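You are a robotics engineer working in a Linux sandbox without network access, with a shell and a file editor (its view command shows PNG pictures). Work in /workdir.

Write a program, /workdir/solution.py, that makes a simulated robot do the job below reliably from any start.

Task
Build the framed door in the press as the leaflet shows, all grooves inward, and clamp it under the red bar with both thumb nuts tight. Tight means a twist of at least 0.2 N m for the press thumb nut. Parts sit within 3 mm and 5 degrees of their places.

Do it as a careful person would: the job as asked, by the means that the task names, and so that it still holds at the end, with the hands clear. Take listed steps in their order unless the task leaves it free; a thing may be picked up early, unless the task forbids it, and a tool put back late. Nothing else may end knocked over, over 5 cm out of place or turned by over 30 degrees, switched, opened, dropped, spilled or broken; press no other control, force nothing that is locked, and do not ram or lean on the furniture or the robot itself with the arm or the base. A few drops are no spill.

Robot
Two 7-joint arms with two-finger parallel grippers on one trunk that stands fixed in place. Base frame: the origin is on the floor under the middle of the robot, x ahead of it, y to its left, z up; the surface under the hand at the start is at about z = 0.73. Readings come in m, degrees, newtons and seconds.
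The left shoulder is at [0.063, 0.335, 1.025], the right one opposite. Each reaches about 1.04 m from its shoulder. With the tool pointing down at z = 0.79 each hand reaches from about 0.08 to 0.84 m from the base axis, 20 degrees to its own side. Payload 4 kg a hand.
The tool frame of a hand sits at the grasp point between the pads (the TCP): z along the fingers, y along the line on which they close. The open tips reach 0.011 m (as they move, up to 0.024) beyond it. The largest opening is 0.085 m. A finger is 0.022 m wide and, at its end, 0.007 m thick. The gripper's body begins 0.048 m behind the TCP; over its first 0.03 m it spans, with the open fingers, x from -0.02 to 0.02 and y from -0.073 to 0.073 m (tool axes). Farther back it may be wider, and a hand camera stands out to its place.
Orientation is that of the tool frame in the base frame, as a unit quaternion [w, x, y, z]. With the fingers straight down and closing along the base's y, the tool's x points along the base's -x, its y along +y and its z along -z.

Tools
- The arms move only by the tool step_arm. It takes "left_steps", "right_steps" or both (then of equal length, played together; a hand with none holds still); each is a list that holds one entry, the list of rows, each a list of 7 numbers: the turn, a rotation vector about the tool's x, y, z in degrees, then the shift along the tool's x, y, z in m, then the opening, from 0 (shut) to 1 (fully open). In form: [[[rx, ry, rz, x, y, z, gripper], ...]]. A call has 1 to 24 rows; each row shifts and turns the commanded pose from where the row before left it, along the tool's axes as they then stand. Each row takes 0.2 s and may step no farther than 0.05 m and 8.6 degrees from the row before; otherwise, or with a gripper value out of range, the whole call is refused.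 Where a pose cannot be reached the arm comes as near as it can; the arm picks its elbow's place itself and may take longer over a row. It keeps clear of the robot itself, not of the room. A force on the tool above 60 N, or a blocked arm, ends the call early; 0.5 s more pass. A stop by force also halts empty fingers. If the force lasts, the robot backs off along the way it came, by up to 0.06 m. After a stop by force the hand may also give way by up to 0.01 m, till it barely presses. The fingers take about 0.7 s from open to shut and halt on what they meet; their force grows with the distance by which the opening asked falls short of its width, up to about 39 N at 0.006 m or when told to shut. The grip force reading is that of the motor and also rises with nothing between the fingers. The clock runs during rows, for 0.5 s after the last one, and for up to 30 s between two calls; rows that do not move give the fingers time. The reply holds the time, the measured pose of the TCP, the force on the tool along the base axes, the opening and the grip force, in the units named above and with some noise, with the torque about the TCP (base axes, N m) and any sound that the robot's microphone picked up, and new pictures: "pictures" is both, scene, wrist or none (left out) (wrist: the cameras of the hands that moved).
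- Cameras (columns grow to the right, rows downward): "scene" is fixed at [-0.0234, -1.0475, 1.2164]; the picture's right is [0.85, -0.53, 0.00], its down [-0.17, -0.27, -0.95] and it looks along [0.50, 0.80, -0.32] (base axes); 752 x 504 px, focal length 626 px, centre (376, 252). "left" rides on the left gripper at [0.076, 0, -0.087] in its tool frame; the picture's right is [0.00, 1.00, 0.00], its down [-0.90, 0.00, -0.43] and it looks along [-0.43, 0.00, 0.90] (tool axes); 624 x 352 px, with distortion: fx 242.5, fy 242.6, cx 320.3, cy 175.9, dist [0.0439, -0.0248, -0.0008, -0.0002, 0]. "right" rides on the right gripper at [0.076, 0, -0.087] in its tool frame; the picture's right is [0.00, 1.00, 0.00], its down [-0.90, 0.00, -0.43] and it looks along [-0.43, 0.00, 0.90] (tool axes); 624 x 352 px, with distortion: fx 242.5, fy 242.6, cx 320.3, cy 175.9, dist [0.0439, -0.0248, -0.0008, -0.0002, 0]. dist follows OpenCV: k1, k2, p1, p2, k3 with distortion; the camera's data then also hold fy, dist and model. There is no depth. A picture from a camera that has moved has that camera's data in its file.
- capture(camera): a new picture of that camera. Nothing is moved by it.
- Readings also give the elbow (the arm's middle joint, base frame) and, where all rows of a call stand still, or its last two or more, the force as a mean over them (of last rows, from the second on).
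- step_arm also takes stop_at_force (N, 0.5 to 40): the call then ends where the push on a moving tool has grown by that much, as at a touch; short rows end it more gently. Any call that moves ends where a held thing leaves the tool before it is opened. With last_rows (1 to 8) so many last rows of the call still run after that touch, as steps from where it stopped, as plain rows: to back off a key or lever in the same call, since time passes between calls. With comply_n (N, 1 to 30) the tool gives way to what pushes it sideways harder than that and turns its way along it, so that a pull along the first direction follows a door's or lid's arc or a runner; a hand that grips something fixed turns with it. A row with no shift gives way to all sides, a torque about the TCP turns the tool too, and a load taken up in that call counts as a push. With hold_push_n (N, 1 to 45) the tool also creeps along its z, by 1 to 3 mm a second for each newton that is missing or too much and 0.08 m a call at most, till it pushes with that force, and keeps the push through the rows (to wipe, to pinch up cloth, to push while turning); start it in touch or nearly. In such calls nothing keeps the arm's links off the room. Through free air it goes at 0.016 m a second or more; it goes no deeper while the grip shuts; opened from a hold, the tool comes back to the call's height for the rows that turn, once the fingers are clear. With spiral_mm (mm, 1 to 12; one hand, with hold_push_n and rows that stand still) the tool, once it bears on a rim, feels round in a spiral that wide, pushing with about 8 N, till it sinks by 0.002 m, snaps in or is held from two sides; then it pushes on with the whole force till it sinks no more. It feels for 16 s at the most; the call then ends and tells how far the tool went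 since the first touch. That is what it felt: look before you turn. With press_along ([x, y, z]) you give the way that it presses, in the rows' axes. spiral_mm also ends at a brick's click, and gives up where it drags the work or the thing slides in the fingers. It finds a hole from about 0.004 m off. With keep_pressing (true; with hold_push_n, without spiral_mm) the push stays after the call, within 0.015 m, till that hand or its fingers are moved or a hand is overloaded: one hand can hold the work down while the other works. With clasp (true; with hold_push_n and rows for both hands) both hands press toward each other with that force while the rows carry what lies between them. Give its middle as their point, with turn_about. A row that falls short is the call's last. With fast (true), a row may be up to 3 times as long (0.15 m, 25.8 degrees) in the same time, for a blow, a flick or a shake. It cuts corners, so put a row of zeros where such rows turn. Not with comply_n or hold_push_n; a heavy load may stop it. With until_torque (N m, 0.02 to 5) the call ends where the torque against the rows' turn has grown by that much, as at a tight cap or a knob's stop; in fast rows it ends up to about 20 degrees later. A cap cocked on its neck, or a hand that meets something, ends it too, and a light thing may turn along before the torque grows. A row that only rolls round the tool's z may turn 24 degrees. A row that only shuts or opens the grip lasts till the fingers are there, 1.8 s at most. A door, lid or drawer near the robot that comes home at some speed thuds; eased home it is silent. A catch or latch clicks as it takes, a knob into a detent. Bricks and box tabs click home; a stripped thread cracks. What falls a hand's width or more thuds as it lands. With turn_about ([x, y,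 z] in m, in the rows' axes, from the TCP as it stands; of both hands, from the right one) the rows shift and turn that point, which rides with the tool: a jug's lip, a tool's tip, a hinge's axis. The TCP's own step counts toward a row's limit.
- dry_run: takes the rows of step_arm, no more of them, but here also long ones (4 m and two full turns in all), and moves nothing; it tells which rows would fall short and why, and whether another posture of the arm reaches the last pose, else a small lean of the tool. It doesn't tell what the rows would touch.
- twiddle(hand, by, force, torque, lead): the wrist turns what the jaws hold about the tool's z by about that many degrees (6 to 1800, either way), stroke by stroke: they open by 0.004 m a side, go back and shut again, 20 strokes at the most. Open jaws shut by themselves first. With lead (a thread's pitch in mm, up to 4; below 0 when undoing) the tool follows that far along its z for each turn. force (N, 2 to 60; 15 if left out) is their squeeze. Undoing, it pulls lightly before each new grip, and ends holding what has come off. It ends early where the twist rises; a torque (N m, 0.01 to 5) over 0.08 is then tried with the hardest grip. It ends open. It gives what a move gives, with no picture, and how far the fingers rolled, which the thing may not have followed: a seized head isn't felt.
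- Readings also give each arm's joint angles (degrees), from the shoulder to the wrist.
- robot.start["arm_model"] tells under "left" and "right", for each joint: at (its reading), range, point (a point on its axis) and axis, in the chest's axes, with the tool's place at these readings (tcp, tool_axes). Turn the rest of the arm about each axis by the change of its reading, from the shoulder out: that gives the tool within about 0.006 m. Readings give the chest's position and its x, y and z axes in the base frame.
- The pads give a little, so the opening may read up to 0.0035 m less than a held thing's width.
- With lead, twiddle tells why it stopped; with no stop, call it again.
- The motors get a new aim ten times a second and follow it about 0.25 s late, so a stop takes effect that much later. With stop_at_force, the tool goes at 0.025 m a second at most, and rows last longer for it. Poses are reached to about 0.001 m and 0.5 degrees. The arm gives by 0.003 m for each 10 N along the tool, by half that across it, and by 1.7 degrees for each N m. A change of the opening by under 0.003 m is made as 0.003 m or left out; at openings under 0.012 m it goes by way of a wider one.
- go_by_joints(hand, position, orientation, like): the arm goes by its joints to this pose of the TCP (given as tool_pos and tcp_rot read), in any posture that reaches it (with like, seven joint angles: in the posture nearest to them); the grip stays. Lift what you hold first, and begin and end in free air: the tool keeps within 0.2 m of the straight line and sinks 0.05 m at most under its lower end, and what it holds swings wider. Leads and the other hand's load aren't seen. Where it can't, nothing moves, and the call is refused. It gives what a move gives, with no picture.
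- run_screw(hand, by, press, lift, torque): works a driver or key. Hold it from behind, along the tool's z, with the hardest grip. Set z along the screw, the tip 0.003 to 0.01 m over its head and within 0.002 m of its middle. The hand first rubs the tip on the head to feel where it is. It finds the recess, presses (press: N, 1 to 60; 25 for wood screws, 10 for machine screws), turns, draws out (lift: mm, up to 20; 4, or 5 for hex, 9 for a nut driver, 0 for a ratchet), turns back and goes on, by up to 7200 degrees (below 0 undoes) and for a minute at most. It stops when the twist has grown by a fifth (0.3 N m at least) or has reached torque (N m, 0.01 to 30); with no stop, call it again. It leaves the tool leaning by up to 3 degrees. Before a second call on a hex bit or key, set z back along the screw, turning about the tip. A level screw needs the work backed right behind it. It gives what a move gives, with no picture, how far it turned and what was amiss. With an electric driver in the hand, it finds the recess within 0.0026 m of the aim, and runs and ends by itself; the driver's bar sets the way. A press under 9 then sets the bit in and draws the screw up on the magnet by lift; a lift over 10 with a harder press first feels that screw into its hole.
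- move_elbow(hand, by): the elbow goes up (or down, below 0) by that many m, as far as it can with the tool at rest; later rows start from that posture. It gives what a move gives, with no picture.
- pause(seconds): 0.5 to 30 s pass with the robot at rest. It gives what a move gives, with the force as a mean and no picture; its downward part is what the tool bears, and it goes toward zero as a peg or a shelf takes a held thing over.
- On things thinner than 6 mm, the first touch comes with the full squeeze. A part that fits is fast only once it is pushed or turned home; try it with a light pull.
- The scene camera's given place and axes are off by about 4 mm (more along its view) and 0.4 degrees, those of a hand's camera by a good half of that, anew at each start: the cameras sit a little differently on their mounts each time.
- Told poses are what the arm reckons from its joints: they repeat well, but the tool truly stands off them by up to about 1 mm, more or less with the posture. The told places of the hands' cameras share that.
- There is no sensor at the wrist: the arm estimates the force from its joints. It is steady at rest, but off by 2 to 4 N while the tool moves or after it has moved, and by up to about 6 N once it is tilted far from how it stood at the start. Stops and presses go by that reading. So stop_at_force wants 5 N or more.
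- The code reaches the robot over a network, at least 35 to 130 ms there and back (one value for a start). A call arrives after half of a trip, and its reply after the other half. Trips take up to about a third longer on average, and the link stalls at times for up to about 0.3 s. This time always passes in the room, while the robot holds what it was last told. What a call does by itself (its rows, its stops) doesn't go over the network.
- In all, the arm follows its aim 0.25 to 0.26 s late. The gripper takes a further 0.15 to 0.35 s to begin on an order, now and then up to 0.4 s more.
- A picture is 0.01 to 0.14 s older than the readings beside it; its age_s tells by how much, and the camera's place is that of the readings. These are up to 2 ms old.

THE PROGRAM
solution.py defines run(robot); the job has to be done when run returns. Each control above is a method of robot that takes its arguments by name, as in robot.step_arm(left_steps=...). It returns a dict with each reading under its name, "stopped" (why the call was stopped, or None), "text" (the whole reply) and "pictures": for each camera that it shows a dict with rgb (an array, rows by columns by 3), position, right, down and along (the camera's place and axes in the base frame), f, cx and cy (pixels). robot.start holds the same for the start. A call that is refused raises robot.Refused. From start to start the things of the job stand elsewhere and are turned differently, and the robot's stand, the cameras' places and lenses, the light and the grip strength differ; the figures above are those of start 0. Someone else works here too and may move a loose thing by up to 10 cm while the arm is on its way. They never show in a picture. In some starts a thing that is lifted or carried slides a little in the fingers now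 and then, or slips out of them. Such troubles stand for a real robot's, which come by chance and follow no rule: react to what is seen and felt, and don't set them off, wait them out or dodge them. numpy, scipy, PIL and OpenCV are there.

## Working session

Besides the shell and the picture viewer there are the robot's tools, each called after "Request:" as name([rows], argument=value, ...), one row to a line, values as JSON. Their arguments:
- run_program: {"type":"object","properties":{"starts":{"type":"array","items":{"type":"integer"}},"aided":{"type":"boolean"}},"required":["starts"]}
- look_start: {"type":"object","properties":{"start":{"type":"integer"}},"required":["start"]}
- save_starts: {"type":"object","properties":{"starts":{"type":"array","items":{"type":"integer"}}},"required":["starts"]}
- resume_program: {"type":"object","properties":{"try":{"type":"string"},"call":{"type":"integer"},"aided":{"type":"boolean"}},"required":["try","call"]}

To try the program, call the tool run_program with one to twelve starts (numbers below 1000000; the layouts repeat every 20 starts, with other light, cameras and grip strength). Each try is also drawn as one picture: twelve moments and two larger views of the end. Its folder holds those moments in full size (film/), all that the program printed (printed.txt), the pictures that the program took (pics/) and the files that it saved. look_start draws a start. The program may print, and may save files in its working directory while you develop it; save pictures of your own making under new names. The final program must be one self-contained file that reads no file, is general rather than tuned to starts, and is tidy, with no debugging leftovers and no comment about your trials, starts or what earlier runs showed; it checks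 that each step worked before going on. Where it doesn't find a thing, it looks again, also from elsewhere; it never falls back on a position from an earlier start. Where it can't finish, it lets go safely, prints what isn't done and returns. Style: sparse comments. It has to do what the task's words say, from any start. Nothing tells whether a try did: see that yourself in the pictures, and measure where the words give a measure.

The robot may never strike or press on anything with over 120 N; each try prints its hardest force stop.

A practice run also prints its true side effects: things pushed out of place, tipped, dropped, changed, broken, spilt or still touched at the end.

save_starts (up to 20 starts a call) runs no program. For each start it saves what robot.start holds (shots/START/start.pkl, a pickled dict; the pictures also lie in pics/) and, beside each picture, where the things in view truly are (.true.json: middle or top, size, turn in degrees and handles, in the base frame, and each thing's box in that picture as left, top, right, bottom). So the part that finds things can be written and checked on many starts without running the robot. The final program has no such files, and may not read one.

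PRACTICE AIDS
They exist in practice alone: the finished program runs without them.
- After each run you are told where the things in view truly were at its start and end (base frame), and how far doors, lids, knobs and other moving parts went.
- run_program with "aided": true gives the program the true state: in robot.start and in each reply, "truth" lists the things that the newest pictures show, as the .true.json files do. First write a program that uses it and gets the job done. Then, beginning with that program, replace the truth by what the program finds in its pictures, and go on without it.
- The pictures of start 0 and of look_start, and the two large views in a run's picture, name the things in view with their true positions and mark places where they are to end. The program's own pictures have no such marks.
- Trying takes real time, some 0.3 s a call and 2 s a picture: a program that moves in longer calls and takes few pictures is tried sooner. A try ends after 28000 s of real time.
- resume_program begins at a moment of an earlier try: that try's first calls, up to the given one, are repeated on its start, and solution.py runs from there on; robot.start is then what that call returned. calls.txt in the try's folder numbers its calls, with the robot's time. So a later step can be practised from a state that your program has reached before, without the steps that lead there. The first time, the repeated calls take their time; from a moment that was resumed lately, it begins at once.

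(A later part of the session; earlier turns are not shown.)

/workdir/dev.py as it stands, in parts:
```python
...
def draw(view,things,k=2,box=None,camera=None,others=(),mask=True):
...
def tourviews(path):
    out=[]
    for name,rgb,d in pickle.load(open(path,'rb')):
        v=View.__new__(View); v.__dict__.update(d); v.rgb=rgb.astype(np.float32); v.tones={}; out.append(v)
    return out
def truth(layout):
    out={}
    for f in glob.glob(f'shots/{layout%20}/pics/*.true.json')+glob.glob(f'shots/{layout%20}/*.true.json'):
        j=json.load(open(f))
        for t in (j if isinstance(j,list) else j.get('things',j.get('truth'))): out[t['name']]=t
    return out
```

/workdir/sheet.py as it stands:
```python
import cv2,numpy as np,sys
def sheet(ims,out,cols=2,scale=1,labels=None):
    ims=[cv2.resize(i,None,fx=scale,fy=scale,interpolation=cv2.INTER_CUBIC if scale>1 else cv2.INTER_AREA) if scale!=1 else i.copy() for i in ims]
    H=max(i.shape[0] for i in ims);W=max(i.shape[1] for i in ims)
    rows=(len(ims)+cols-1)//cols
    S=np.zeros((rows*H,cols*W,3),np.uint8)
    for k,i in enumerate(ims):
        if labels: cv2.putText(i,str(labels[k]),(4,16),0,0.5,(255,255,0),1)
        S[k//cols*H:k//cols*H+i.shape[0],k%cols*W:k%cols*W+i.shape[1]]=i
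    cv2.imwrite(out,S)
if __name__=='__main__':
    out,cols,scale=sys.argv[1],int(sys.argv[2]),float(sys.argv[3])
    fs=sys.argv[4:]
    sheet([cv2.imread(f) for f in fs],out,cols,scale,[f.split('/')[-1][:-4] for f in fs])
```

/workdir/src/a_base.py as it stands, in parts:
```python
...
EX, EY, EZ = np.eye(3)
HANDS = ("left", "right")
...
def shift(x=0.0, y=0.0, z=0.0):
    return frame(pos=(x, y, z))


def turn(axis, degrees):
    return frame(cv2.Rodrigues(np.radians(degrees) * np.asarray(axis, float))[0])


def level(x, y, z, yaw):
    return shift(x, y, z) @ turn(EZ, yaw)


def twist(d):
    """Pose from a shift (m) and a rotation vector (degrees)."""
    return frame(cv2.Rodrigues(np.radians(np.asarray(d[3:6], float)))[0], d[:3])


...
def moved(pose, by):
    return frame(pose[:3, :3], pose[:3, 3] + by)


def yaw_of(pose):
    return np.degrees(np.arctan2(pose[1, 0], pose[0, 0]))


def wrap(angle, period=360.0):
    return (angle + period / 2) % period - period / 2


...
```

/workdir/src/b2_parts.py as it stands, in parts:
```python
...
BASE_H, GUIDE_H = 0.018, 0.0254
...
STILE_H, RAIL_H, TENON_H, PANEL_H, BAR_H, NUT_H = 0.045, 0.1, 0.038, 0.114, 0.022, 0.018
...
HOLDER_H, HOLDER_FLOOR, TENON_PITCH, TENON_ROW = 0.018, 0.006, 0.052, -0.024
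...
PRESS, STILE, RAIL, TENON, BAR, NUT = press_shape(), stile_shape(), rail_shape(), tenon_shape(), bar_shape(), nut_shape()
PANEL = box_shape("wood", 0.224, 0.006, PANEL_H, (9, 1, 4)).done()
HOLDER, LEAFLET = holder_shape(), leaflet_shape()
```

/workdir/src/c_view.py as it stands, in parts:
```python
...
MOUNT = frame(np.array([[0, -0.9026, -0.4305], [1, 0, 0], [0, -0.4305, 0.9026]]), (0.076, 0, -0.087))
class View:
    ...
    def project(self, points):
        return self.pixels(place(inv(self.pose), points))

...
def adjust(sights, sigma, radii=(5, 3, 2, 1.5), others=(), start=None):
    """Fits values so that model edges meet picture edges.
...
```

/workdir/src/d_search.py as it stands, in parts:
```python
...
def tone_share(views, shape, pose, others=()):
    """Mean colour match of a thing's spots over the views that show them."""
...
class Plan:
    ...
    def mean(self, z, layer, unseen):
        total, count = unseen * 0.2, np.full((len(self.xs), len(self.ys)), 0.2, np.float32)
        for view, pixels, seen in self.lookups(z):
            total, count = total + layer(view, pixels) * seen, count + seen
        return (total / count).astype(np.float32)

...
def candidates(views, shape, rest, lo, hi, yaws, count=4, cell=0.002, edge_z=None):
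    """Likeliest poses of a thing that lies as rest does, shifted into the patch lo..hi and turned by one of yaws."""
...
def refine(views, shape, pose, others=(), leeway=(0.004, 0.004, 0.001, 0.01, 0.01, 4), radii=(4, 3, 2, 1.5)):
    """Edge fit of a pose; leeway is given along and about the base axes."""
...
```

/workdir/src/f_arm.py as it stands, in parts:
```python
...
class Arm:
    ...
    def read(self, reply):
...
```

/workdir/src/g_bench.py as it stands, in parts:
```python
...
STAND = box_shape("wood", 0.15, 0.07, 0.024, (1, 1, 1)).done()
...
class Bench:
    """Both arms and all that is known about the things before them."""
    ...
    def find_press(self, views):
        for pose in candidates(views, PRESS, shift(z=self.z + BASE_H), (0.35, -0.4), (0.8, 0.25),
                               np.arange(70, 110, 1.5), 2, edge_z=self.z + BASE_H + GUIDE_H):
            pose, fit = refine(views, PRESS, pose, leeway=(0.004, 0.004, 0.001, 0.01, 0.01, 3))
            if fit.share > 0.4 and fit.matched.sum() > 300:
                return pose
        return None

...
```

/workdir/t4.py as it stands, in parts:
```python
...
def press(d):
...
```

Request:
run_program(starts=[20,21,22,23,24,25,26,27,28,29], aided=true)

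```text
start 20: the program ran to its end; ended at 50 s after 15 calls; force stops 0; side effects: none; picture: runs/006_start20/film.png
truly, at the start (base frame, m): door stile middle [0.296, 0.004, 0.752], turned -94.0 degrees; door stile middle [0.291, -0.407, 0.752], turned -96.0 degrees; door rail middle [0.529, 0.063, 0.78], turned 79.0 degrees; door rail middle [0.365, 0.054, 0.78], turned -78.0 degrees; loose tenon middle [0.414, 0.233, 0.755], turned -90.0 degrees; loose tenon middle [0.414, 0.181, 0.755], turned -90.0 degrees; loose tenon middle [0.414, 0.129, 0.755], turned -90.0 degrees; loose tenon middle [0.414, 0.077, 0.755], turned -90.0 degrees; centre panel middle [0.593, -0.491, 0.793], turned -92.0 degrees; clamp bar middle [0.392, -0.189, 0.741], turned -91.0 degrees; press thumb nut middle [0.321, -0.192, 0.739], turned -16.0 degrees; press thumb nut middle [0.444, -0.556, 0.739], turned -113.0 degrees; leaflet middle [0.626, 0.215, 0.875], turned -90.0 degrees; rail holder middle [0.438, 0.155, 0.739], turned -90.0 degrees
truly, at the end (base frame, m): door stile middle [0.296, 0.004, 0.752], turned -94.0 degrees; door stile middle [0.291, -0.407, 0.752], turned -96.0 degrees; door rail middle [0.529, 0.063, 0.78], turned 79.0 degrees; door rail middle [0.365, 0.054, 0.78], turned -78.0 degrees; loose tenon middle [0.414, 0.233, 0.755], turned -90.0 degrees; loose tenon middle [0.414, 0.181, 0.755], turned -90.0 degrees; loose tenon middle [0.414, 0.129, 0.755], turned -90.0 degrees; loose tenon middle [0.414, 0.077, 0.755], turned -90.0 degrees; centre panel middle [0.593, -0.491, 0.793], turned -92.0 degrees; clamp bar middle [0.392, -0.189, 0.741], turned -91.0 degrees; press thumb nut middle [0.321, -0.192, 0.739], turned -16.0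 degrees; press thumb nut middle [0.444, -0.556, 0.739], turned -113.0 degrees

start 21: the program ran to its end; ended at 49 s after 15 calls; force stops 0; side effects: none; picture: runs/006_start21/film.png
truly, at the start (base frame, m): door stile middle [0.373, -0.035, 0.752], turned -92.0 degrees; door stile middle [0.385, -0.389, 0.752], turned -86.0 degrees; door rail middle [0.418, 0.167, 0.78], turned 4.0 degrees; door rail middle [0.418, 0.231, 0.78], turned 34.0 degrees; loose tenon middle [0.495, 0.258, 0.755], turned -96.0 degrees; loose tenon middle [0.49, 0.206, 0.755], turned -96.0 degrees; loose tenon middle [0.485, 0.154, 0.755], turned -96.0 degrees; loose tenon middle [0.48, 0.102, 0.755], turned -96.0 degrees; centre panel middle [0.612, -0.482, 0.793], turned -107.0 degrees; clamp bar middle [0.448, -0.247, 0.741], turned -89.0 degrees; press thumb nut middle [0.442, -0.49, 0.739], turned -100.0 degrees; press thumb nut middle [0.494, -0.62, 0.739], turned 148.0 degrees
truly, at the end (base frame, m): door stile middle [0.373, -0.035, 0.752], turned -92.0 degrees; door stile middle [0.385, -0.389, 0.752], turned -86.0 degrees; door rail middle [0.418, 0.167, 0.78], turned 4.0 degrees; door rail middle [0.418, 0.231, 0.78], turned 34.0 degrees; loose tenon middle [0.495, 0.258, 0.755], turned -96.0 degrees; loose tenon middle [0.49, 0.206, 0.755], turned -96.0 degrees; loose tenon middle [0.485, 0.154, 0.755], turned -96.0 degrees; loose tenon middle [0.48, 0.102, 0.755], turned -96.0 degrees; centre panel middle [0.612, -0.482, 0.793], turned -107.0 degrees; clamp bar middle [0.448, -0.247, 0.741], turned -89.0 degrees; press thumb nut middle [0.442, -0.49, 0.739], turned -100.0 degrees; press thumb nut middle [0.494, -0.62, 0.739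], turned 148.0 degrees

start 22: the program ran to its end; ended at 49 s after 15 calls; force stops 0; side effects: none; picture: runs/006_start22/film.png
truly, at the start (base frame, m): door stile middle [0.301, 0.142, 0.752], turned -89.0 degrees; door stile middle [0.28, -0.196, 0.752], turned -90.0 degrees; door rail middle [0.348, 0.284, 0.78], turned -56.0 degrees; door rail middle [0.513, 0.34, 0.78], turned 92.0 degrees; loose tenon middle [0.414, 0.383, 0.755], turned -90.0 degrees; loose tenon middle [0.414, 0.331, 0.755], turned -90.0 degrees; loose tenon middle [0.414, 0.279, 0.755], turned -90.0 degrees; loose tenon middle [0.414, 0.227, 0.755], turned -90.0 degrees; centre panel middle [0.583, -0.35, 0.793], turned -87.0 degrees; clamp bar middle [0.361, -0.067, 0.741], turned -92.0 degrees; press thumb nut middle [0.294, -0.442, 0.739], turned -26.0 degrees; press thumb nut middle [0.45, -0.282, 0.739], turned -92.0 degrees; leaflet middle [0.622, 0.365, 0.875], turned -90.0 degrees; rail holder middle [0.438, 0.305, 0.739], turned -90.0 degrees
truly, at the end (base frame, m): door stile middle [0.301, 0.142, 0.752], turned -89.0 degrees; door stile middle [0.28, -0.196, 0.752], turned -90.0 degrees; door rail middle [0.348, 0.284, 0.78], turned -56.0 degrees; door rail middle [0.513, 0.34, 0.78], turned 92.0 degrees; loose tenon middle [0.414, 0.383, 0.755], turned -90.0 degrees; loose tenon middle [0.414, 0.331, 0.755], turned -90.0 degrees; loose tenon middle [0.414, 0.279, 0.755], turned -90.0 degrees; loose tenon middle [0.414, 0.227, 0.755], turned -90.0 degrees; centre panel middle [0.583, -0.35, 0.793], turned -87.0 degrees; clamp bar middle [0.361, -0.067, 0.741], turned -92.0 degrees; press thumb nut middle [0.294, -0.442, 0.739],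 turned -26.0 degrees; press thumb nut middle [0.45, -0.282, 0.739], turned -92.0 degrees; leaflet middle [0.622, 0.365, 0.875], turned -90.0 degrees

start 23: the program ran to its end; ended at 46 s after 15 calls; force stops 0; side effects: none; picture: runs/006_start23/film.png
truly, at the start (base frame, m): door stile middle [0.33, 0.309, 0.752], turned 88.0 degrees; door stile middle [0.273, -0.231, 0.752], turned -90.0 degrees; door rail middle [0.625, 0.026, 0.78], turned 134.0 degrees; door rail middle [0.466, 0.482, 0.78], turned 61.0 degrees; loose tenon middle [0.402, 0.376, 0.755], turned -96.0 degrees; loose tenon middle [0.397, 0.325, 0.755], turned -96.0 degrees; loose tenon middle [0.392, 0.273, 0.755], turned -96.0 degrees; loose tenon middle [0.386, 0.221, 0.755], turned -96.0 degrees; centre panel middle [0.576, -0.312, 0.793], turned -99.0 degrees; clamp bar middle [0.377, -0.073, 0.741], turned -93.0 degrees; press thumb nut middle [0.468, -0.341, 0.739], turned 79.0 degrees; press thumb nut middle [0.486, -0.28, 0.739], turned -67.0 degrees; leaflet middle [0.617, 0.344, 0.875], turned -90.0 degrees; rail holder middle [0.418, 0.296, 0.739], turned -96.0 degrees
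truly, at the end (base frame, m): door stile middle [0.33, 0.309, 0.752], turned 88.0 degrees; door stile middle [0.273, -0.231, 0.752], turned -90.0 degrees; door rail middle [0.625, 0.026, 0.78], turned 134.0 degrees; door rail middle [0.466, 0.482, 0.78], turned 61.0 degrees; loose tenon middle [0.402, 0.376, 0.755], turned -96.0 degrees; loose tenon middle [0.397, 0.325, 0.755], turned -96.0 degrees; loose tenon middle [0.392, 0.273, 0.755], turned -96.0 degrees; loose tenon middle [0.386, 0.221, 0.755], turned -96.0 degrees; centre panel middle [0.576, -0.312, 0.793], turned -99.0 degrees; clamp bar middle [0.377, -0.073, 0.741], turned -93.0 degrees; press thumb nut middle [0.468, -0.341, 0.739], turned 79.0 degrees; press thumb nut middle [0.486, -0.28, 0.739], turned -67.0 degrees

start 24: the program ran to its end; ended at 48 s after 15 calls; force stops 0; side effects: none; picture: runs/006_start24/film.png
truly, at the start (base frame, m): door stile middle [0.434, 0.214, 0.752], turned -90.0 degrees; door stile middle [0.45, -0.271, 0.752], turned -97.0 degrees; door rail middle [0.497, 0.271, 0.78], turned 35.0 degrees; door rail middle [0.513, 0.412, 0.78], turned 30.0 degrees; loose tenon middle [0.564, 0.333, 0.755], turned -90.0 degrees; loose tenon middle [0.564, 0.281, 0.755], turned -90.0 degrees; loose tenon middle [0.564, 0.229, 0.755], turned -90.0 degrees; loose tenon middle [0.564, 0.177, 0.755], turned -90.0 degrees; centre panel middle [0.743, -0.292, 0.793], turned -128.0 degrees; clamp bar middle [0.531, -0.084, 0.741], turned -86.0 degrees; press thumb nut middle [0.731, -0.15, 0.739], turned -94.0 degrees; press thumb nut middle [0.502, -0.523, 0.739], turned 109.0 degrees; rail holder middle [0.588, 0.255, 0.739], turned -90.0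 degrees; leaflet middle [0.75, 0.278, 0.875], turned -84.0 degrees
truly, at the end (base frame, m): door stile middle [0.434, 0.214, 0.752], turned -90.0 degrees; door stile middle [0.45, -0.271, 0.752], turned -97.0 degrees; door rail middle [0.497, 0.271, 0.78], turned 35.0 degrees; door rail middle [0.513, 0.412, 0.78], turned 30.0 degrees; loose tenon middle [0.564, 0.333, 0.755], turned -90.0 degrees; loose tenon middle [0.564, 0.281, 0.755], turned -90.0 degrees; loose tenon middle [0.564, 0.229, 0.755], turned -90.0 degrees; loose tenon middle [0.564, 0.177, 0.755], turned -90.0 degrees; centre panel middle [0.743, -0.292, 0.793], turned -128.0 degrees; clamp bar middle [0.531, -0.084, 0.741], turned -86.0 degrees; press thumb nut middle [0.731, -0.15, 0.739], turned -94.0 degrees; press thumb nut middle [0.502, -0.523, 0.739], turned 109.0 degrees; clamp peg middle [0.341, 0.737, 0.76], turned -90.0 degrees

start 25: the program ran to its end; ended at 48 s after 15 calls; force stops 0; side effects: none; picture: runs/006_start25/film.png
truly, at the start (base frame, m): door stile middle [0.313, 0.034, 0.752], turned -86.0 degrees; door stile middle [0.301, -0.301, 0.752], turned -88.0 degrees; door rail middle [0.476, 0.064, 0.78], turned 27.0 degrees; door rail middle [0.394, 0.056, 0.78], turned 73.0 degrees; loose tenon middle [0.43, 0.276, 0.755], turned -84.0 degrees; loose tenon middle [0.435, 0.224, 0.755], turned -84.0 degrees; loose tenon middle [0.44, 0.173, 0.755], turned -84.0 degrees; loose tenon middle [0.445, 0.121, 0.755], turned -84.0 degrees; centre panel middle [0.406, -0.566, 0.793], turned -63.0 degrees; clamp bar middle [0.39, -0.193, 0.741], turned -89.0 degrees; press thumb nut middle [0.601, -0.181, 0.739], turned -11.0 degrees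; press thumb nut middle [0.618, -0.425, 0.739], turned 30.0 degrees; leaflet middle [0.619, 0.177, 0.875], turned -90.0 degrees; rail holder middle [0.462, 0.201, 0.739], turned -84.0 degrees
truly, at the end (base frame, m): door stile middle [0.313, 0.034, 0.752], turned -86.0 degrees; door stile middle [0.301, -0.301, 0.752], turned -88.0 degrees; door rail middle [0.476, 0.064, 0.78], turned 27.0 degrees; door rail middle [0.394, 0.056, 0.78], turned 73.0 degrees; loose tenon middle [0.43, 0.276, 0.755], turned -84.0 degrees; loose tenon middle [0.435, 0.224, 0.755], turned -84.0 degrees; loose tenon middle [0.44, 0.173, 0.755], turned -84.0 degrees; loose tenon middle [0.445, 0.121, 0.755], turned -84.0 degrees; centre panel middle [0.406, -0.566, 0.793], turned -63.0 degrees; clamp bar middle [0.39, -0.193, 0.741], turned -89.0 degrees; press thumb nut middle [0.601, -0.181, 0.739], turned -11.0 degrees; press thumb nut middle [0.618, -0.425, 0.739], turned 30.0 degrees; panel holder middle [0.406, -0.566, 0.742], turned -63.0 degrees; soft-close damper middle [0.28, 0.65, 0.74], turned -90.0 degrees; clamp peg middle [0.191, 0.637, 0.76], turned -90.0 degrees

start 26: the program ran to its end; ended at 50 s after 15 calls; force stops 0; side effects: none; picture: runs/006_start26/film.png
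truly, at the start (base frame, m): door stile middle [0.401, 0.123, 0.752], turned -92.0 degrees; door stile middle [0.391, -0.292, 0.752], turned -94.0 degrees; door rail middle [0.444, 0.364, 0.78], turned -6.0 degrees; door rail middle [0.408, 0.439, 0.78], turned -126.0 degrees; loose tenon middle [0.515, 0.351, 0.755], turned -92.0 degrees; loose tenon middle [0.513, 0.299, 0.755], turned -92.0 degrees; loose tenon middle [0.512, 0.247, 0.755], turned -92.0 degrees; loose tenon middle [0.51, 0.195, 0.755], turned -92.0 degrees; centre panel middle [0.583, -0.425, 0.793], turned -90.0 degrees; clamp bar middle [0.475, -0.095, 0.741], turned -85.0 degrees; press thumb nut middle [0.511, -0.348, 0.739], turned 91.0 degrees; press thumb nut middle [0.697, -0.365, 0.739], turned 140.0 degrees; leaflet middle [0.701, 0.256, 0.875], turned -82.0 degrees; rail holder middle [0.536, 0.272, 0.739], turned -92.0 degrees
truly, at the end (base frame, m): door stile middle [0.401, 0.123, 0.752], turned -92.0 degrees; door stile middle [0.391, -0.292, 0.752], turned -94.0 degrees; door rail middle [0.444, 0.364, 0.78], turned -6.0 degrees; door rail middle [0.408, 0.439, 0.78], turned -126.0 degrees; loose tenon middle [0.515, 0.351, 0.755], turned -92.0 degrees; loose tenon middle [0.513, 0.299, 0.755], turned -92.0 degrees; loose tenon middle [0.512, 0.247, 0.755], turned -92.0 degrees; loose tenon middle [0.51, 0.195, 0.755], turned -92.0 degrees; centre panel middle [0.583, -0.425, 0.793], turned -90.0 degrees; clamp bar middle [0.475, -0.095, 0.741], turned -85.0 degrees; press thumb nut middle [0.511, -0.348, 0.739], turned 91.0 degrees; press thumb nut middle [0.697, -0.365, 0.739], turned 140.0 degrees; clamp peg middle [0.291, 0.737, 0.76], turned -90.0 degrees

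start 27: the program ran to its end; ended at 50 s after 15 calls; force stops 0; side effects: none; picture: runs/006_start27/film.png
truly, at the start (base frame, m): door stile middle [0.395, 0.044, 0.752], turned -84.0 degrees; door stile middle [0.41, -0.349, 0.752], turned -83.0 degrees; door rail middle [0.455, 0.259, 0.78], turned 135.0 degrees; door rail middle [0.584, 0.395, 0.78], turned 90.0 degrees; loose tenon middle [0.548, 0.288, 0.755], turned -99.0 degrees; loose tenon middle [0.54, 0.236, 0.755], turned -99.0 degrees; loose tenon middle [0.532, 0.185, 0.755], turned -99.0 degrees; loose tenon middle [0.524, 0.134, 0.755], turned -99.0 degrees; centre panel middle [0.673, -0.471, 0.793], turned -96.0 degrees; clamp bar middle [0.491, -0.115, 0.741], turned -88.0 degrees; press thumb nut middle [0.559, -0.377, 0.739], turned 141.0 degrees; press thumb nut middle [0.506, -0.448, 0.739], turned 71.0 degrees; leaflet middle [0.717, 0.255, 0.875], turned -86.0 degrees; rail holder middle [0.56, 0.207, 0.739], turned -99.0 degrees
truly, at the end (base frame, m): door stile middle [0.395, 0.044, 0.752], turned -84.0 degrees; door stile middle [0.41, -0.349, 0.752], turned -83.0 degrees; door rail middle [0.455, 0.259, 0.78], turned 135.0 degrees; door rail middle [0.584, 0.395, 0.78], turned 90.0 degrees; loose tenon middle [0.548, 0.288, 0.755], turned -99.0 degrees; loose tenon middle [0.54, 0.236, 0.755], turned -99.0 degrees; loose tenon middle [0.532, 0.185, 0.755], turned -99.0 degrees; loose tenon middle [0.524, 0.134, 0.755], turned -99.0 degrees; centre panel middle [0.673, -0.471, 0.793], turned -96.0 degrees; clamp bar middle [0.491, -0.115, 0.741], turned -88.0 degrees; press thumb nut middle [0.559, -0.377, 0.739], turned 141.0 degrees; press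 thumb nut middle [0.506, -0.448, 0.739], turned 71.0 degrees

start 28: the program ran to its end; ended at 49 s after 15 calls; force stops 0; side effects: none; picture: runs/006_start28/film.png
truly, at the start (base frame, m): door stile middle [0.334, 0.164, 0.752], turned -92.0 degrees; door stile middle [0.368, -0.302, 0.752], turned -91.0 degrees; door rail middle [0.472, 0.124, 0.78], turned 16.0 degrees; door rail middle [0.416, 0.186, 0.78], turned 176.0 degrees; loose tenon middle [0.487, 0.3, 0.755], turned -80.0 degrees; loose tenon middle [0.496, 0.249, 0.755], turned -80.0 degrees; loose tenon middle [0.505, 0.197, 0.755], turned -80.0 degrees; loose tenon middle [0.513, 0.146, 0.755], turned -80.0 degrees; centre panel middle [0.629, -0.504, 0.793], turned -52.0 degrees; clamp bar middle [0.43, -0.202, 0.741], turned -95.0 degrees; press thumb nut middle [0.608, -0.378, 0.739], turned -138.0 degrees; press thumb nut middle [0.322, -0.215, 0.739], turned 13.0 degrees; leaflet middle [0.671, 0.265, 0.875], turned -90.0 degrees; rail holder middle [0.524, 0.227, 0.739], turned -80.0 degrees
truly, at the end (base frame, m): door stile middle [0.334, 0.164, 0.752], turned -92.0 degrees; door stile middle [0.368, -0.302, 0.752], turned -91.0 degrees; door rail middle [0.472, 0.124, 0.78], turned 16.0 degrees; door rail middle [0.416, 0.186, 0.78], turned 176.0 degrees; loose tenon middle [0.487, 0.3, 0.755], turned -80.0 degrees; loose tenon middle [0.496, 0.249, 0.755], turned -80.0 degrees; loose tenon middle [0.505, 0.197, 0.755], turned -80.0 degrees; loose tenon middle [0.513, 0.146, 0.755], turned -80.0 degrees; centre panel middle [0.629, -0.504, 0.793], turned -52.0 degrees; clamp bar middle [0.43, -0.202, 0.741], turned -95.0 degrees; press thumb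 nut middle [0.608, -0.378, 0.739], turned -138.0 degrees; press thumb nut middle [0.322, -0.215, 0.739], turned 13.0 degrees

start 29: the program ran to its end; ended at 47 s after 15 calls; force stops 0; side effects: none; picture: runs/006_start29/film.png
truly, at the start (base frame, m): door stile middle [0.429, 0.019, 0.752], turned -90.0 degrees; door stile middle [0.455, -0.311, 0.752], turned -96.0 degrees; door rail middle [0.643, 0.237, 0.78], turned 37.0 degrees; door rail middle [0.662, 0.095, 0.78], turned -148.0 degrees; loose tenon middle [0.519, 0.273, 0.755], turned -93.0 degrees; loose tenon middle [0.516, 0.221, 0.755], turned -93.0 degrees; loose tenon middle [0.513, 0.169, 0.755], turned -93.0 degrees; loose tenon middle [0.51, 0.117, 0.755], turned -93.0 degrees; centre panel middle [0.612, -0.469, 0.793], turned -95.0 degrees; clamp bar middle [0.516, -0.16, 0.741], turned -88.0 degrees; press thumb nut middle [0.779, -0.544, 0.739], turned 97.0 degrees; press thumb nut middle [0.485, -0.528, 0.739], turned 28.0 degrees; rail holder middle [0.539, 0.194, 0.739], turned -93.0 degrees
truly, at the end (base frame, m): door stile middle [0.429, 0.019, 0.752], turned -90.0 degrees; door stile middle [0.455, -0.311, 0.752], turned -96.0 degrees; door rail middle [0.643, 0.237, 0.78], turned 37.0 degrees; door rail middle [0.662, 0.095, 0.78], turned -148.0 degrees; loose tenon middle [0.519, 0.273, 0.755], turned -93.0 degrees; loose tenon middle [0.516, 0.221, 0.755], turned -93.0 degrees; loose tenon middle [0.513, 0.169, 0.755], turned -93.0 degrees; loose tenon middle [0.51, 0.117, 0.755], turned -93.0 degrees; centre panel middle [0.612, -0.469, 0.793], turned -95.0 degrees; clamp bar middle [0.516, -0.16, 0.741], turned -88.0 degrees; press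 thumb nut middle [0.779, -0.544, 0.739], turned 97.0 degrees; press thumb nut middle [0.485, -0.528, 0.739], turned 28.0 degrees; clamp peg middle [0.341, 0.687, 0.76], turned -90.0 degrees
```

```bash
cd /workdir; cat >> dev.py <<'E'
def runs(n): return sorted(glob.glob(f'runs/{n:03d}_*'))
class FakeArm:
    def __init__(s,name): s.name=name; s.offset=np.zeros(3); s.camera_error=np.eye(4)
E
cat > t9.py <<'E'
exec(open('dev.py').read())
def calibrate(views,press):
    def sights(x):
        pose=moved(press@turn(EZ,x[3]),x[:3]); out=[]
        for v in views:
            own=x[4+9*HANDS.index(v.name):][:9]
            out.append((v,moved(v.tool,own[6:])@MOUNT@twist(own[:6]),PRESS,pose))
        return out
    fit=adjust(sights,[.004,.004,.001,1]+([.003]*3+[.3]*3+[.0007]*3)*2,(5,3,2,1.5,1.5))
    for v,cam,_,pose in sights(fit.values): v.pose=cam
    return pose,fit
for d in runs(6):
    vs=tourviews(d+'/views.pkl'); t=time.time()
    b=Bench.__new__(Bench); b.z=.73
    p=b.find_press(vs[:2])
    p,fit=calibrate(vs,p)
    k=np.array([1e3]*3+[1]+([1e3]*3+[1]*3+[1e3]*3)*2)
    print(d,p[:3,3],round(yaw_of(p),2),round(fit.share,2),round(time.time()-t,1)); print('  ',(fit.values*k)[4:].round(2))
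    pickle.dump((p,[v.pose for v in vs]),open(d+'/cal.pkl','wb'))
print((fit.scatter*k).round(2), (fit.matched/np.maximum(fit.seen,1)).round(2))
E
python t9.py
```

```text
runs/006_start20 [ 0.4834 -0.1798  0.7471] 90.09 0.87 1.1
   [ 1.37 -3.43  1.33 -0.23 -0.13 -0.05  0.3   0.05 -0.01  2.16 -0.85 -0.39  0.15 -0.11 -0.06 -0.26 -0.07  0.33]
runs/006_start21 [ 0.5329 -0.1797  0.7469] 90.06 0.9 1.1
   [-1.19  1.12 -3.85  0.1   0.16  0.12 -0.18 -0.09 -0.29 -2.03 -0.12 -0.99 -0.14  0.13 -0.13  0.18  0.12 -0.06]
runs/006_start22 [ 0.4827 -0.0299  0.7469] 90.0 0.89 1.1
   [ 0.96  1.99  1.15 -0.08 -0.01 -0.02  0.13  0.14  0.21 -0.43 -0.05  0.3  -0.01  0.1   0.08 -0.24 -0.15 -0.1 ]
runs/006_start23 [ 0.4832 -0.0299  0.7479] 89.98 0.88 1.0
   [ 1.63  0.85 -1.42 -0.06 -0.    0.08  0.44 -0.55 -0.36  2.62  0.79  1.03  0.14 -0.04 -0.52 -0.44  0.47  0.54]
runs/006_start24 [ 0.6327 -0.0796  0.7466] 90.06 0.87 1.1
   [-0.18  0.47 -1.71  0.31 -0.16  0.18  0.35  0.02  0.21 -0.76  1.55 -3.07  0.   -0.17  0.01 -0.24  0.05 -0.28]
runs/006_start25 [ 0.4826 -0.1799  0.7473] 90.1 0.84 1.1
   [-0.31 -0.84  2.89 -0.04 -0.04  0.02 -0.08 -0.51  0.26  0.17  2.22  0.5  -0.13  0.02 -0.03  0.08  0.48 -0.14]
runs/006_start26 [ 0.5833 -0.0799  0.7476] 89.98 0.85 1.1
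   [ 0.43  0.45  3.95 -0.05 -0.09 -0.23  0.19 -0.22  0.58  1.41 -0.22  1.77  0.06 -0.32 -0.08 -0.31  0.24  0.29]
runs/006_start27 [ 0.5829 -0.1303  0.7466] 89.96 0.81 1.1
   [ 0.8  -0.78 -3.09 -0.07 -0.13  0.2   0.17  0.17 -0.59 -0.55  3.19  1.2   0.01  0.14  0.13 -0.14 -0.17 -0.8 ]
runs/006_start28 [ 0.5323 -0.131   0.7484] 89.96 0.81 1.1
   [ 2.31  0.23  4.36 -0.   -0.05  0.09  0.24 -0.06  0.49  0.84  1.13  0.82 -0.13  0.03  0.26 -0.3  -0.    0.41]
runs/006_start29 [ 0.633  -0.1293  0.7479] 90.04 0.88 1.1
   [ 1.18  2.57  1.65  0.08 -0.05 -0.07 -0.45  0.41  0.52  0.08 -0.56  5.2  -0.12 -0.07  0.04  0.35 -0.39  0.55]
[0.49 0.49 0.45 0.01 0.07 0.1  0.08 0.01 0.01 0.01 0.49 0.49 0.45 0.09 0.11 0.09 0.01 0.01 0.01 0.49 0.49 0.45] [0.91 0.85 0.88 0.87 0.88 0.89 0.9  0.86 0.92 0.89 0.87 0.85 0.9  0.87]
```

```bash
cd /workdir; cat >> dev.py <<'E'
def calviews(d):
    vs=tourviews(d+'/views.pkl'); p,cams=pickle.load(open(d+'/cal.pkl','rb'))
    for v,c in zip(vs,cams): v.pose=c
    return vs,p
def truths(d,name):
    tr=pickle.load(open(d+'/truth.pkl','rb'))
    return [t for t in tr if t['name']==name and abs(t['centre'][1])<.7 or t['name']==name=='press thumb nut']
E
cat > t10.py <<'E'
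exec(open('dev.py').read())
what=sys.argv[1]
for d in runs(6):
    vs,p=calviews(d); z=p[2,3]-BASE_H; x,y=p[:2,3]; t=time.time()
    lo,hi=(x-.24,y-.62),(x+.23,y+.62)
    shape,name,h,yaws,n=dict(stile=(STILE,'door stile',STILE_H,np.arange(0,180,1.5),4),rail=(RAIL,'door rail',RAIL_H,np.arange(0,360,7.5),5),
      bar=(BAR,'clamp bar',BAR_H,np.arange(0,180,1.),2),nut=(NUT,'press thumb nut',NUT_H,[0],4),panel=(PANEL,'centre panel',PANEL_H+.012,np.arange(0,180,1.5),3),
      holder=(HOLDER,'rail holder',HOLDER_H,np.arange(-180,180,3),3),tenon=(TENON,'loose tenon',TENON_H+.012,np.arange(0,180,15),6))[what]
    cs=candidates(vs,shape,shift(z=z+h/2),lo,hi,yaws,n)
    out=[]
    for c in cs:
        q,fit=refine(vs,shape,c,[(PRESS,p)])
        T=truths(d,name); 
        e=min(T,key=lambda t:np.linalg.norm(q[:2,3]-t['centre'][:2])) if T else None
        err=np.linalg.norm(q[:3,3]-e['centre'])*1e3 if e else -1
        out.append(f"[{err:.0f}mm {wrap(yaw_of(q)-e['yaw']):.0f}d s{fit.share:.2f} t{tone_share(vs,shape,q,[(PRESS,p)]):.2f} n{fit.matched.sum()}]")
    print(d[-2:],round(time.time()-t,1),*out)
E
for w in stile rail bar; do echo $w; python t10.py $w; done > o1.txt 2>&1 &
for w in nut panel holder tenon; do echo $w; python t10.py $w; done > o2.txt 2>&1; wait; cat o1.txt o2.txt
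```

```text
stile
20 1.5 [1mm -180d s0.97 t1.00 n2753] [1mm 180d s0.57 t1.00 n1392] [6mm 180d s0.44 t1.00 n1081] [246mm -176d s0.39 t1.00 n1256]
21 1.5 [0mm 180d s0.97 t1.00 n2761] [25mm 180d s0.75 t0.96 n2106] [0mm 180d s0.63 t1.00 n1732] [91mm -179d s0.43 t0.89 n1327]
22 1.5 [1mm -180d s0.98 t1.00 n2750] [0mm 180d s0.59 t1.00 n1490] [61mm 177d s0.37 t0.90 n1065] [82mm 176d s0.38 t0.88 n1090]
23 1.6 [1mm -0d s0.98 t0.97 n2251] [34mm -0d s0.75 t0.92 n1641] [25mm -0d s0.71 t0.91 n1671] [249mm 180d s0.42 t0.99 n945]
24 1.7 [1mm 180d s0.93 t1.00 n2262] [1mm -180d s0.61 t1.00 n1633] [227mm -173d s0.41 t0.96 n1311] [239mm -173d s0.41 t0.93 n1307]
25 1.5 [1mm -180d s0.96 t1.00 n2648] [1mm -180d s0.62 t1.00 n1617] [176mm 178d s0.42 t1.00 n1365] [184mm 178d s0.41 t1.00 n1316]
26 1.5 [1mm 180d s0.94 t0.99 n2634] [34mm 180d s0.67 t0.95 n1784] [1mm 180d s0.60 t0.96 n1591] [12mm 180d s0.47 t0.96 n1247]
27 1.6 [1mm -180d s0.91 t1.00 n2546] [0mm -180d s0.54 t0.96 n1459] [239mm 174d s0.35 t0.96 n1107] [230mm 174d s0.32 t0.94 n1032]
28 1.5 [2mm 180d s0.89 t1.00 n2039] [35mm 180d s0.62 t0.90 n1512] [2mm 180d s0.58 t1.00 n1556] [200mm -179d s0.41 t0.99 n1287]
29 1.5 [1mm -179d s0.97 t1.00 n2581] [26mm -179d s0.67 t0.96 n1858] [1mm 180d s0.61 t1.00 n1647] [12mm 180d s0.48 t1.00 n1335]
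rail
20 1.4 [0mm 1d s0.94 t1.00 n1632] [1mm 0d s0.90 t0.99 n1560] [76mm 168d s0.37 t1.00 n675] [65mm 165d s0.35 t1.00 n652] [88mm -12d s0.38 t1.00 n794]
21 1.3 [1mm 1d s0.89 t1.00 n1275] [1mm 0d s0.95 t1.00 n1558] [84mm -106d s0.42 t1.00 n902] [83mm 76d s0.44 t1.00 n825] [88mm 75d s0.49 t1.00 n927]
22 1.3 [1mm -0d s0.94 t1.00 n1482] [0mm -0d s0.94 t1.00 n1361] [145mm -34d s0.35 t0.89 n619] [78mm 155d s0.41 t1.00 n712] [74mm -33d s0.42 t1.00 n875]
23 1.3 [1mm -1d s0.93 t1.00 n1945] [1mm 1d s0.92 t1.00 n1429] [249mm -150d s0.39 t0.95 n455] [239mm -151d s0.41 t0.98 n473] [218mm -150d s0.36 t0.95 n485]
24 1.3 [1mm 1d s0.94 t1.00 n1239] [1mm 0d s0.92 t1.00 n1257] [99mm 66d s0.43 t1.00 n798] [83mm 55d s0.41 t1.00 n773] [70mm 54d s0.41 t0.99 n775]
25 1.3 [1mm 0d s0.95 t1.00 n1655] [1mm 0d s0.93 t1.00 n1757] [92mm 58d s0.41 t1.00 n729] [701mm -152d s0.39 t0.97 n528] [578mm -127d s0.39 t1.00 n497]
26 1.2 [1mm 1d s0.88 t1.00 n1245] [0mm 1d s0.80 t1.00 n1197] [778mm 95d s0.39 t1.00 n653] [760mm 98d s0.39 t1.00 n678] [744mm -84d s0.39 t1.00 n595]
27 1.3 [1mm -1d s0.94 t1.00 n1418] [1mm 1d s0.87 t1.00 n1243] [132mm -41d s0.32 t1.00 n573] [158mm -57d s0.33 t0.97 n643] [753mm 127d s0.25 t1.00 n419]
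28 1.2 [2mm -0d s0.85 t1.00 n1619] [2mm 0d s0.87 t1.00 n1311] [719mm -82d s0.41 t1.00 n395] [88mm -95d s0.36 t0.98 n690] [32mm 67d s0.43 t0.96 n850]
29 1.3 [1mm 0d s0.95 t1.00 n1550] [1mm -0d s0.92 t0.98 n1632] [532mm 53d s0.41 t1.00 n603] [518mm 56d s0.37 t1.00 n552] [552mm 53d s0.38 t1.00 n564]
bar
20 1.3 [1mm -180d s0.93 t1.00 n2362] [16mm -180d s0.63 t1.00 n1592]
21 1.2 [1mm -180d s0.97 t1.00 n2610] [15mm -180d s0.66 t1.00 n1825]
22 1.2 [1mm 180d s0.97 t1.00 n2354] [97mm 180d s0.50 t0.79 n1288]
23 1.1 [1mm 180d s0.97 t1.00 n1526] [16mm 180d s0.66 t1.00 n1115]
24 1.1 [1mm -180d s0.97 t1.00 n2510] [129mm -180d s0.54 t0.69 n1313]
25 1.1 [0mm -180d s0.92 t1.00 n2253] [49mm -179d s0.64 t0.90 n1523]
26 1.1 [0mm 180d s0.95 t1.00 n2416] [65mm 180d s0.57 t0.89 n1490]
27 1.1 [1mm 180d s0.86 t1.00 n2131] [16mm 180d s0.56 t1.00 n1399]
28 1.1 [2mm 180d s0.91 t1.00 n2309] [43mm 180d s0.60 t0.90 n1458]
29 1.1 [1mm 180d s0.99 t1.00 n2536] [57mm 180d s0.60 t0.90 n1515]
nut
20 0.5 [1mm 16d s0.87 t1.00 n701] [2mm 113d s0.83 t1.00 n652]
21 0.5 [1mm 100d s0.84 t0.99 n909] [1mm -148d s0.84 t0.98 n669]
22 0.4 [1mm 92d s0.86 t1.00 n839] [2mm 26d s0.81 t0.97 n354]
23 0.4 [1mm -79d s0.84 t0.79 n635] [0mm 67d s0.84 t0.82 n580]
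24 0.5 [2mm 94d s0.84 t1.00 n1079] [2mm -109d s0.85 t1.00 n545]
25 0.5 [1mm 11d s0.82 t1.00 n848] [1mm -30d s0.81 t1.00 n835]
26 0.5 [1mm -140d s0.80 t1.00 n743] [1mm -91d s0.84 t0.91 n814]
27 0.5 [2mm -141d s0.81 t1.00 n877] [2mm -71d s0.80 t0.93 n863]
28 0.5 [2mm -13d s0.81 t1.00 n774] [2mm 138d s0.77 t0.97 n664]
29 0.4 [1mm -28d s0.84 t0.95 n400] [1mm -97d s0.82 t0.95 n477]
panel
20 1.5 [2mm -179d s0.80 t1.00 n1110] [541mm 178d s0.43 t0.83 n553] [559mm 178d s0.42 t0.82 n530]
21 1.4 [2mm 180d s0.81 t0.99 n1213] [305mm -166d s0.40 t0.84 n511] [299mm -166d s0.41 t0.83 n533]
22 1.4 [3mm -180d s0.83 t0.99 n1049] [558mm 178d s0.43 t0.85 n585] [564mm 178d s0.43 t0.86 n571]
23 1.4 [1mm 180d s0.79 t1.00 n960] [662mm -176d s0.38 t0.85 n341] [640mm -177d s0.43 t0.84 n388]
24 1.6 [3mm -180d s0.78 t0.99 n1143] [264mm -143d s0.37 t0.82 n474] [311mm -142d s0.38 t0.84 n449]
25 1.5 [1mm -180d s0.73 t1.00 n766] [285mm 155d s0.35 t0.79 n422] [381mm 153d s0.37 t0.84 n481]
26 1.4 [1mm -180d s0.80 t1.00 n921] [361mm 177d s0.37 t0.83 n462] [336mm 180d s0.34 t0.81 n428]
27 1.4 [3mm 180d s0.78 t1.00 n993] [420mm -174d s0.35 t0.83 n415] [400mm -173d s0.30 t0.84 n366]
28 1.3 [2mm 180d s0.72 t1.00 n727] [2mm 180d s0.72 t1.00 n730] [390mm 139d s0.38 t0.85 n474]
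29 1.3 [2mm 180d s0.85 t1.00 n1250] [44mm 179d s0.54 t0.89 n731] [61mm 179d s0.53 t0.89 n727]
holder
20 1.4 [4mm 0d s0.79 t1.00 n2171] [31mm -180d s0.56 t0.83 n1501] [54mm -180d s0.49 t0.89 n1310]
21 1.4 [2mm -1d s0.72 t1.00 n1988] [49mm 0d s0.42 t0.82 n1104] [82mm 7d s0.43 t0.81 n1123]
22 1.3 [4mm -0d s0.81 t1.00 n2156] [17mm 180d s0.57 t1.00 n1545] [44mm 180d s0.67 t0.82 n1862]
23 1.3 [5mm 0d s0.79 t1.00 n2262] [32mm -180d s0.53 t0.86 n1450] [637mm 176d s0.38 t0.92 n873]
24 1.5 [3mm 0d s0.75 t1.00 n2035] [31mm -180d s0.60 t0.83 n1583] [54mm -180d s0.55 t0.87 n1448]
25 1.2 [2mm -2d s0.61 t1.00 n1651] [32mm 180d s0.53 t0.89 n1508] [44mm 180d s0.49 t0.93 n1392]
26 1.2 [5mm 0d s0.75 t1.00 n2033] [21mm -180d s0.57 t0.94 n1512] [52mm -179d s0.51 t0.82 n1326]
27 1.4 [4mm 0d s0.73 t1.00 n1916] [22mm -180d s0.52 t0.91 n1415] [32mm -180d s0.55 t0.82 n1491]
28 1.4 [4mm -0d s0.66 t1.00 n1808] [33mm 180d s0.51 t0.83 n1471] [32mm 169d s0.40 t0.72 n1067]
29 1.2 [4mm -0d s0.78 t1.00 n2172] [32mm 180d s0.51 t0.88 n1348] [49mm -0d s0.36 t0.84 n997]
tenon
20 0.9 [1mm 180d s0.76 t1.00 n1140] [1mm -180d s0.71 t1.00 n1090] [1mm -179d s0.74 t1.00 n915] [1mm -180d s0.72 t0.92 n794] [59mm -167d s0.51 t0.89 n597] [110mm 176d s0.52 t0.73 n482]
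21 0.9 [1mm -180d s0.79 t1.00 n1220] [0mm -179d s0.75 t1.00 n970] [0mm -179d s0.73 t1.00 n1119] [0mm -179d s0.73 t0.95 n950] [628mm 167d s0.42 t0.70 n553] [60mm 102d s0.54 t0.75 n637]
22 0.9 [0mm 179d s0.80 t1.00 n1257] [1mm 180d s0.76 t1.00 n1085] [0mm -180d s0.77 t1.00 n941] [0mm 180d s0.76 t0.94 n834] [56mm -168d s0.56 t0.94 n571] [117mm -179d s0.59 t0.70 n557]
23 0.9 [1mm -179d s0.71 t1.00 n957] [1mm -179d s0.74 t1.00 n996] [2mm -179d s0.72 t1.00 n876] [3mm 180d s0.70 t1.00 n886] [72mm -177d s0.57 t0.67 n393] [511mm -180d s0.42 t0.64 n432]
24 0.9 [1mm 179d s0.76 t1.00 n1106] [1mm -179d s0.72 t1.00 n1041] [1mm -180d s0.74 t1.00 n922] [1mm -180d s0.73 t0.95 n810] [65mm 130d s0.50 t0.79 n551] [149mm -172d s0.46 t0.62 n635]
25 0.9 [1mm 178d s0.70 t1.00 n790] [1mm 178d s0.72 t1.00 n905] [1mm 178d s0.68 t1.00 n1011] [1mm 178d s0.73 t0.92 n883] [65mm 171d s0.46 t0.80 n688] [651mm -156d s0.44 t0.64 n464]
26 0.9 [1mm -180d s0.74 t1.00 n1143] [2mm -179d s0.69 t1.00 n966] [1mm -179d s0.69 t1.00 n801] [1mm -179d s0.72 t0.94 n866] [638mm -177d s0.50 t0.72 n509] [608mm -178d s0.45 t0.73 n477]
27 0.9 [1mm 180d s0.71 t1.00 n1119] [1mm -179d s0.68 t1.00 n957] [1mm -179d s0.66 t1.00 n855] [2mm -179d s0.70 t0.95 n912] [562mm -175d s0.43 t0.61 n557] [75mm -142d s0.38 t0.76 n363]
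28 0.9 [2mm 177d s0.68 t1.00 n894] [2mm 176d s0.66 t0.98 n939] [1mm 178d s0.69 t0.97 n1056] [2mm 176d s0.68 t0.95 n905] [30mm 173d s0.44 t0.86 n665] [80mm 76d s0.47 t0.87 n605]
29 0.8 [2mm 179d s0.76 t1.00 n852] [2mm -180d s0.76 t1.00 n870] [1mm -179d s0.73 t0.97 n838] [2mm 180d s0.75 t1.00 n798] [543mm -176d s0.42 t0.78 n592] [559mm -178d s0.42 t0.81 n569]
```

```bash
cd /workdir; cat > t11.py <<'E'
exec(open('dev.py').read())
d=runs(6)[2]; vs,p=calviews(d); z=p[2,3]-BASE_H; x,y=p[:2,3]
lo,hi=(x-.24,y-.62),(x+.23,y+.62)
T=[refine(vs,TENON,c)[0] for c in candidates(vs,TENON,shift(z=z+.025),lo,hi,np.arange(0,180,15),4)]
H=level(*np.mean([t[:2,3] for t in T],0),z+.009,-90)@shift(y=.024)
P=refine(vs,PANEL,candidates(vs,PANEL,shift(z=z+.063),lo,hi,np.arange(0,180,1.5),1)[0])[0]
S=level(*P[:2,3],z+.012,yaw_of(P))
ims=[draw(vs[i],[(HOLDER,H)]+[(TENON,t) for t in T],4,'auto') for i in (2,3,5)]+[draw(vs[i],[(PANEL,P),(STAND,S)],3,'auto') for i in (9,11,10)]
sheet(ims,'v/a.png',3,1)
print(P[:3,3],z,[t[2,3]-z for t in T])
for d in runs(6):
    vs,p=calviews(d); z=p[2,3]-BASE_H
    # back edge of the bench
    v=vs[11]; xs=np.arange(p[0,3]+.1,p[0,3]+.35,.001); 
    prof=0
    for yy in np.arange(-.3,-.05,.01):
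        px=v.project(np.c_[xs,xs*0+p[1,3]+yy,xs*0+z]); prof=prof+cv2.remap(v.rgb,px[None].astype(np.float32),None,cv2.INTER_LINEAR)[0]
    g=np.abs(np.diff(prof[:,0])); print(round(xs[g.argmax()]-p[0,3],3),end=' ')
E
python t11.py
```

```text
[ 0.5827 -0.3503  0.7903] 0.7289062343724895 [np.float64(0.026254325469525552), np.float64(0.026977226591467285), np.float64(0.02635564062966289), np.float64(0.025732851338222784)]
0.338 0.335 0.334 0.336 0.341 0.328 0.332 0.331 0.331 0.327 
```

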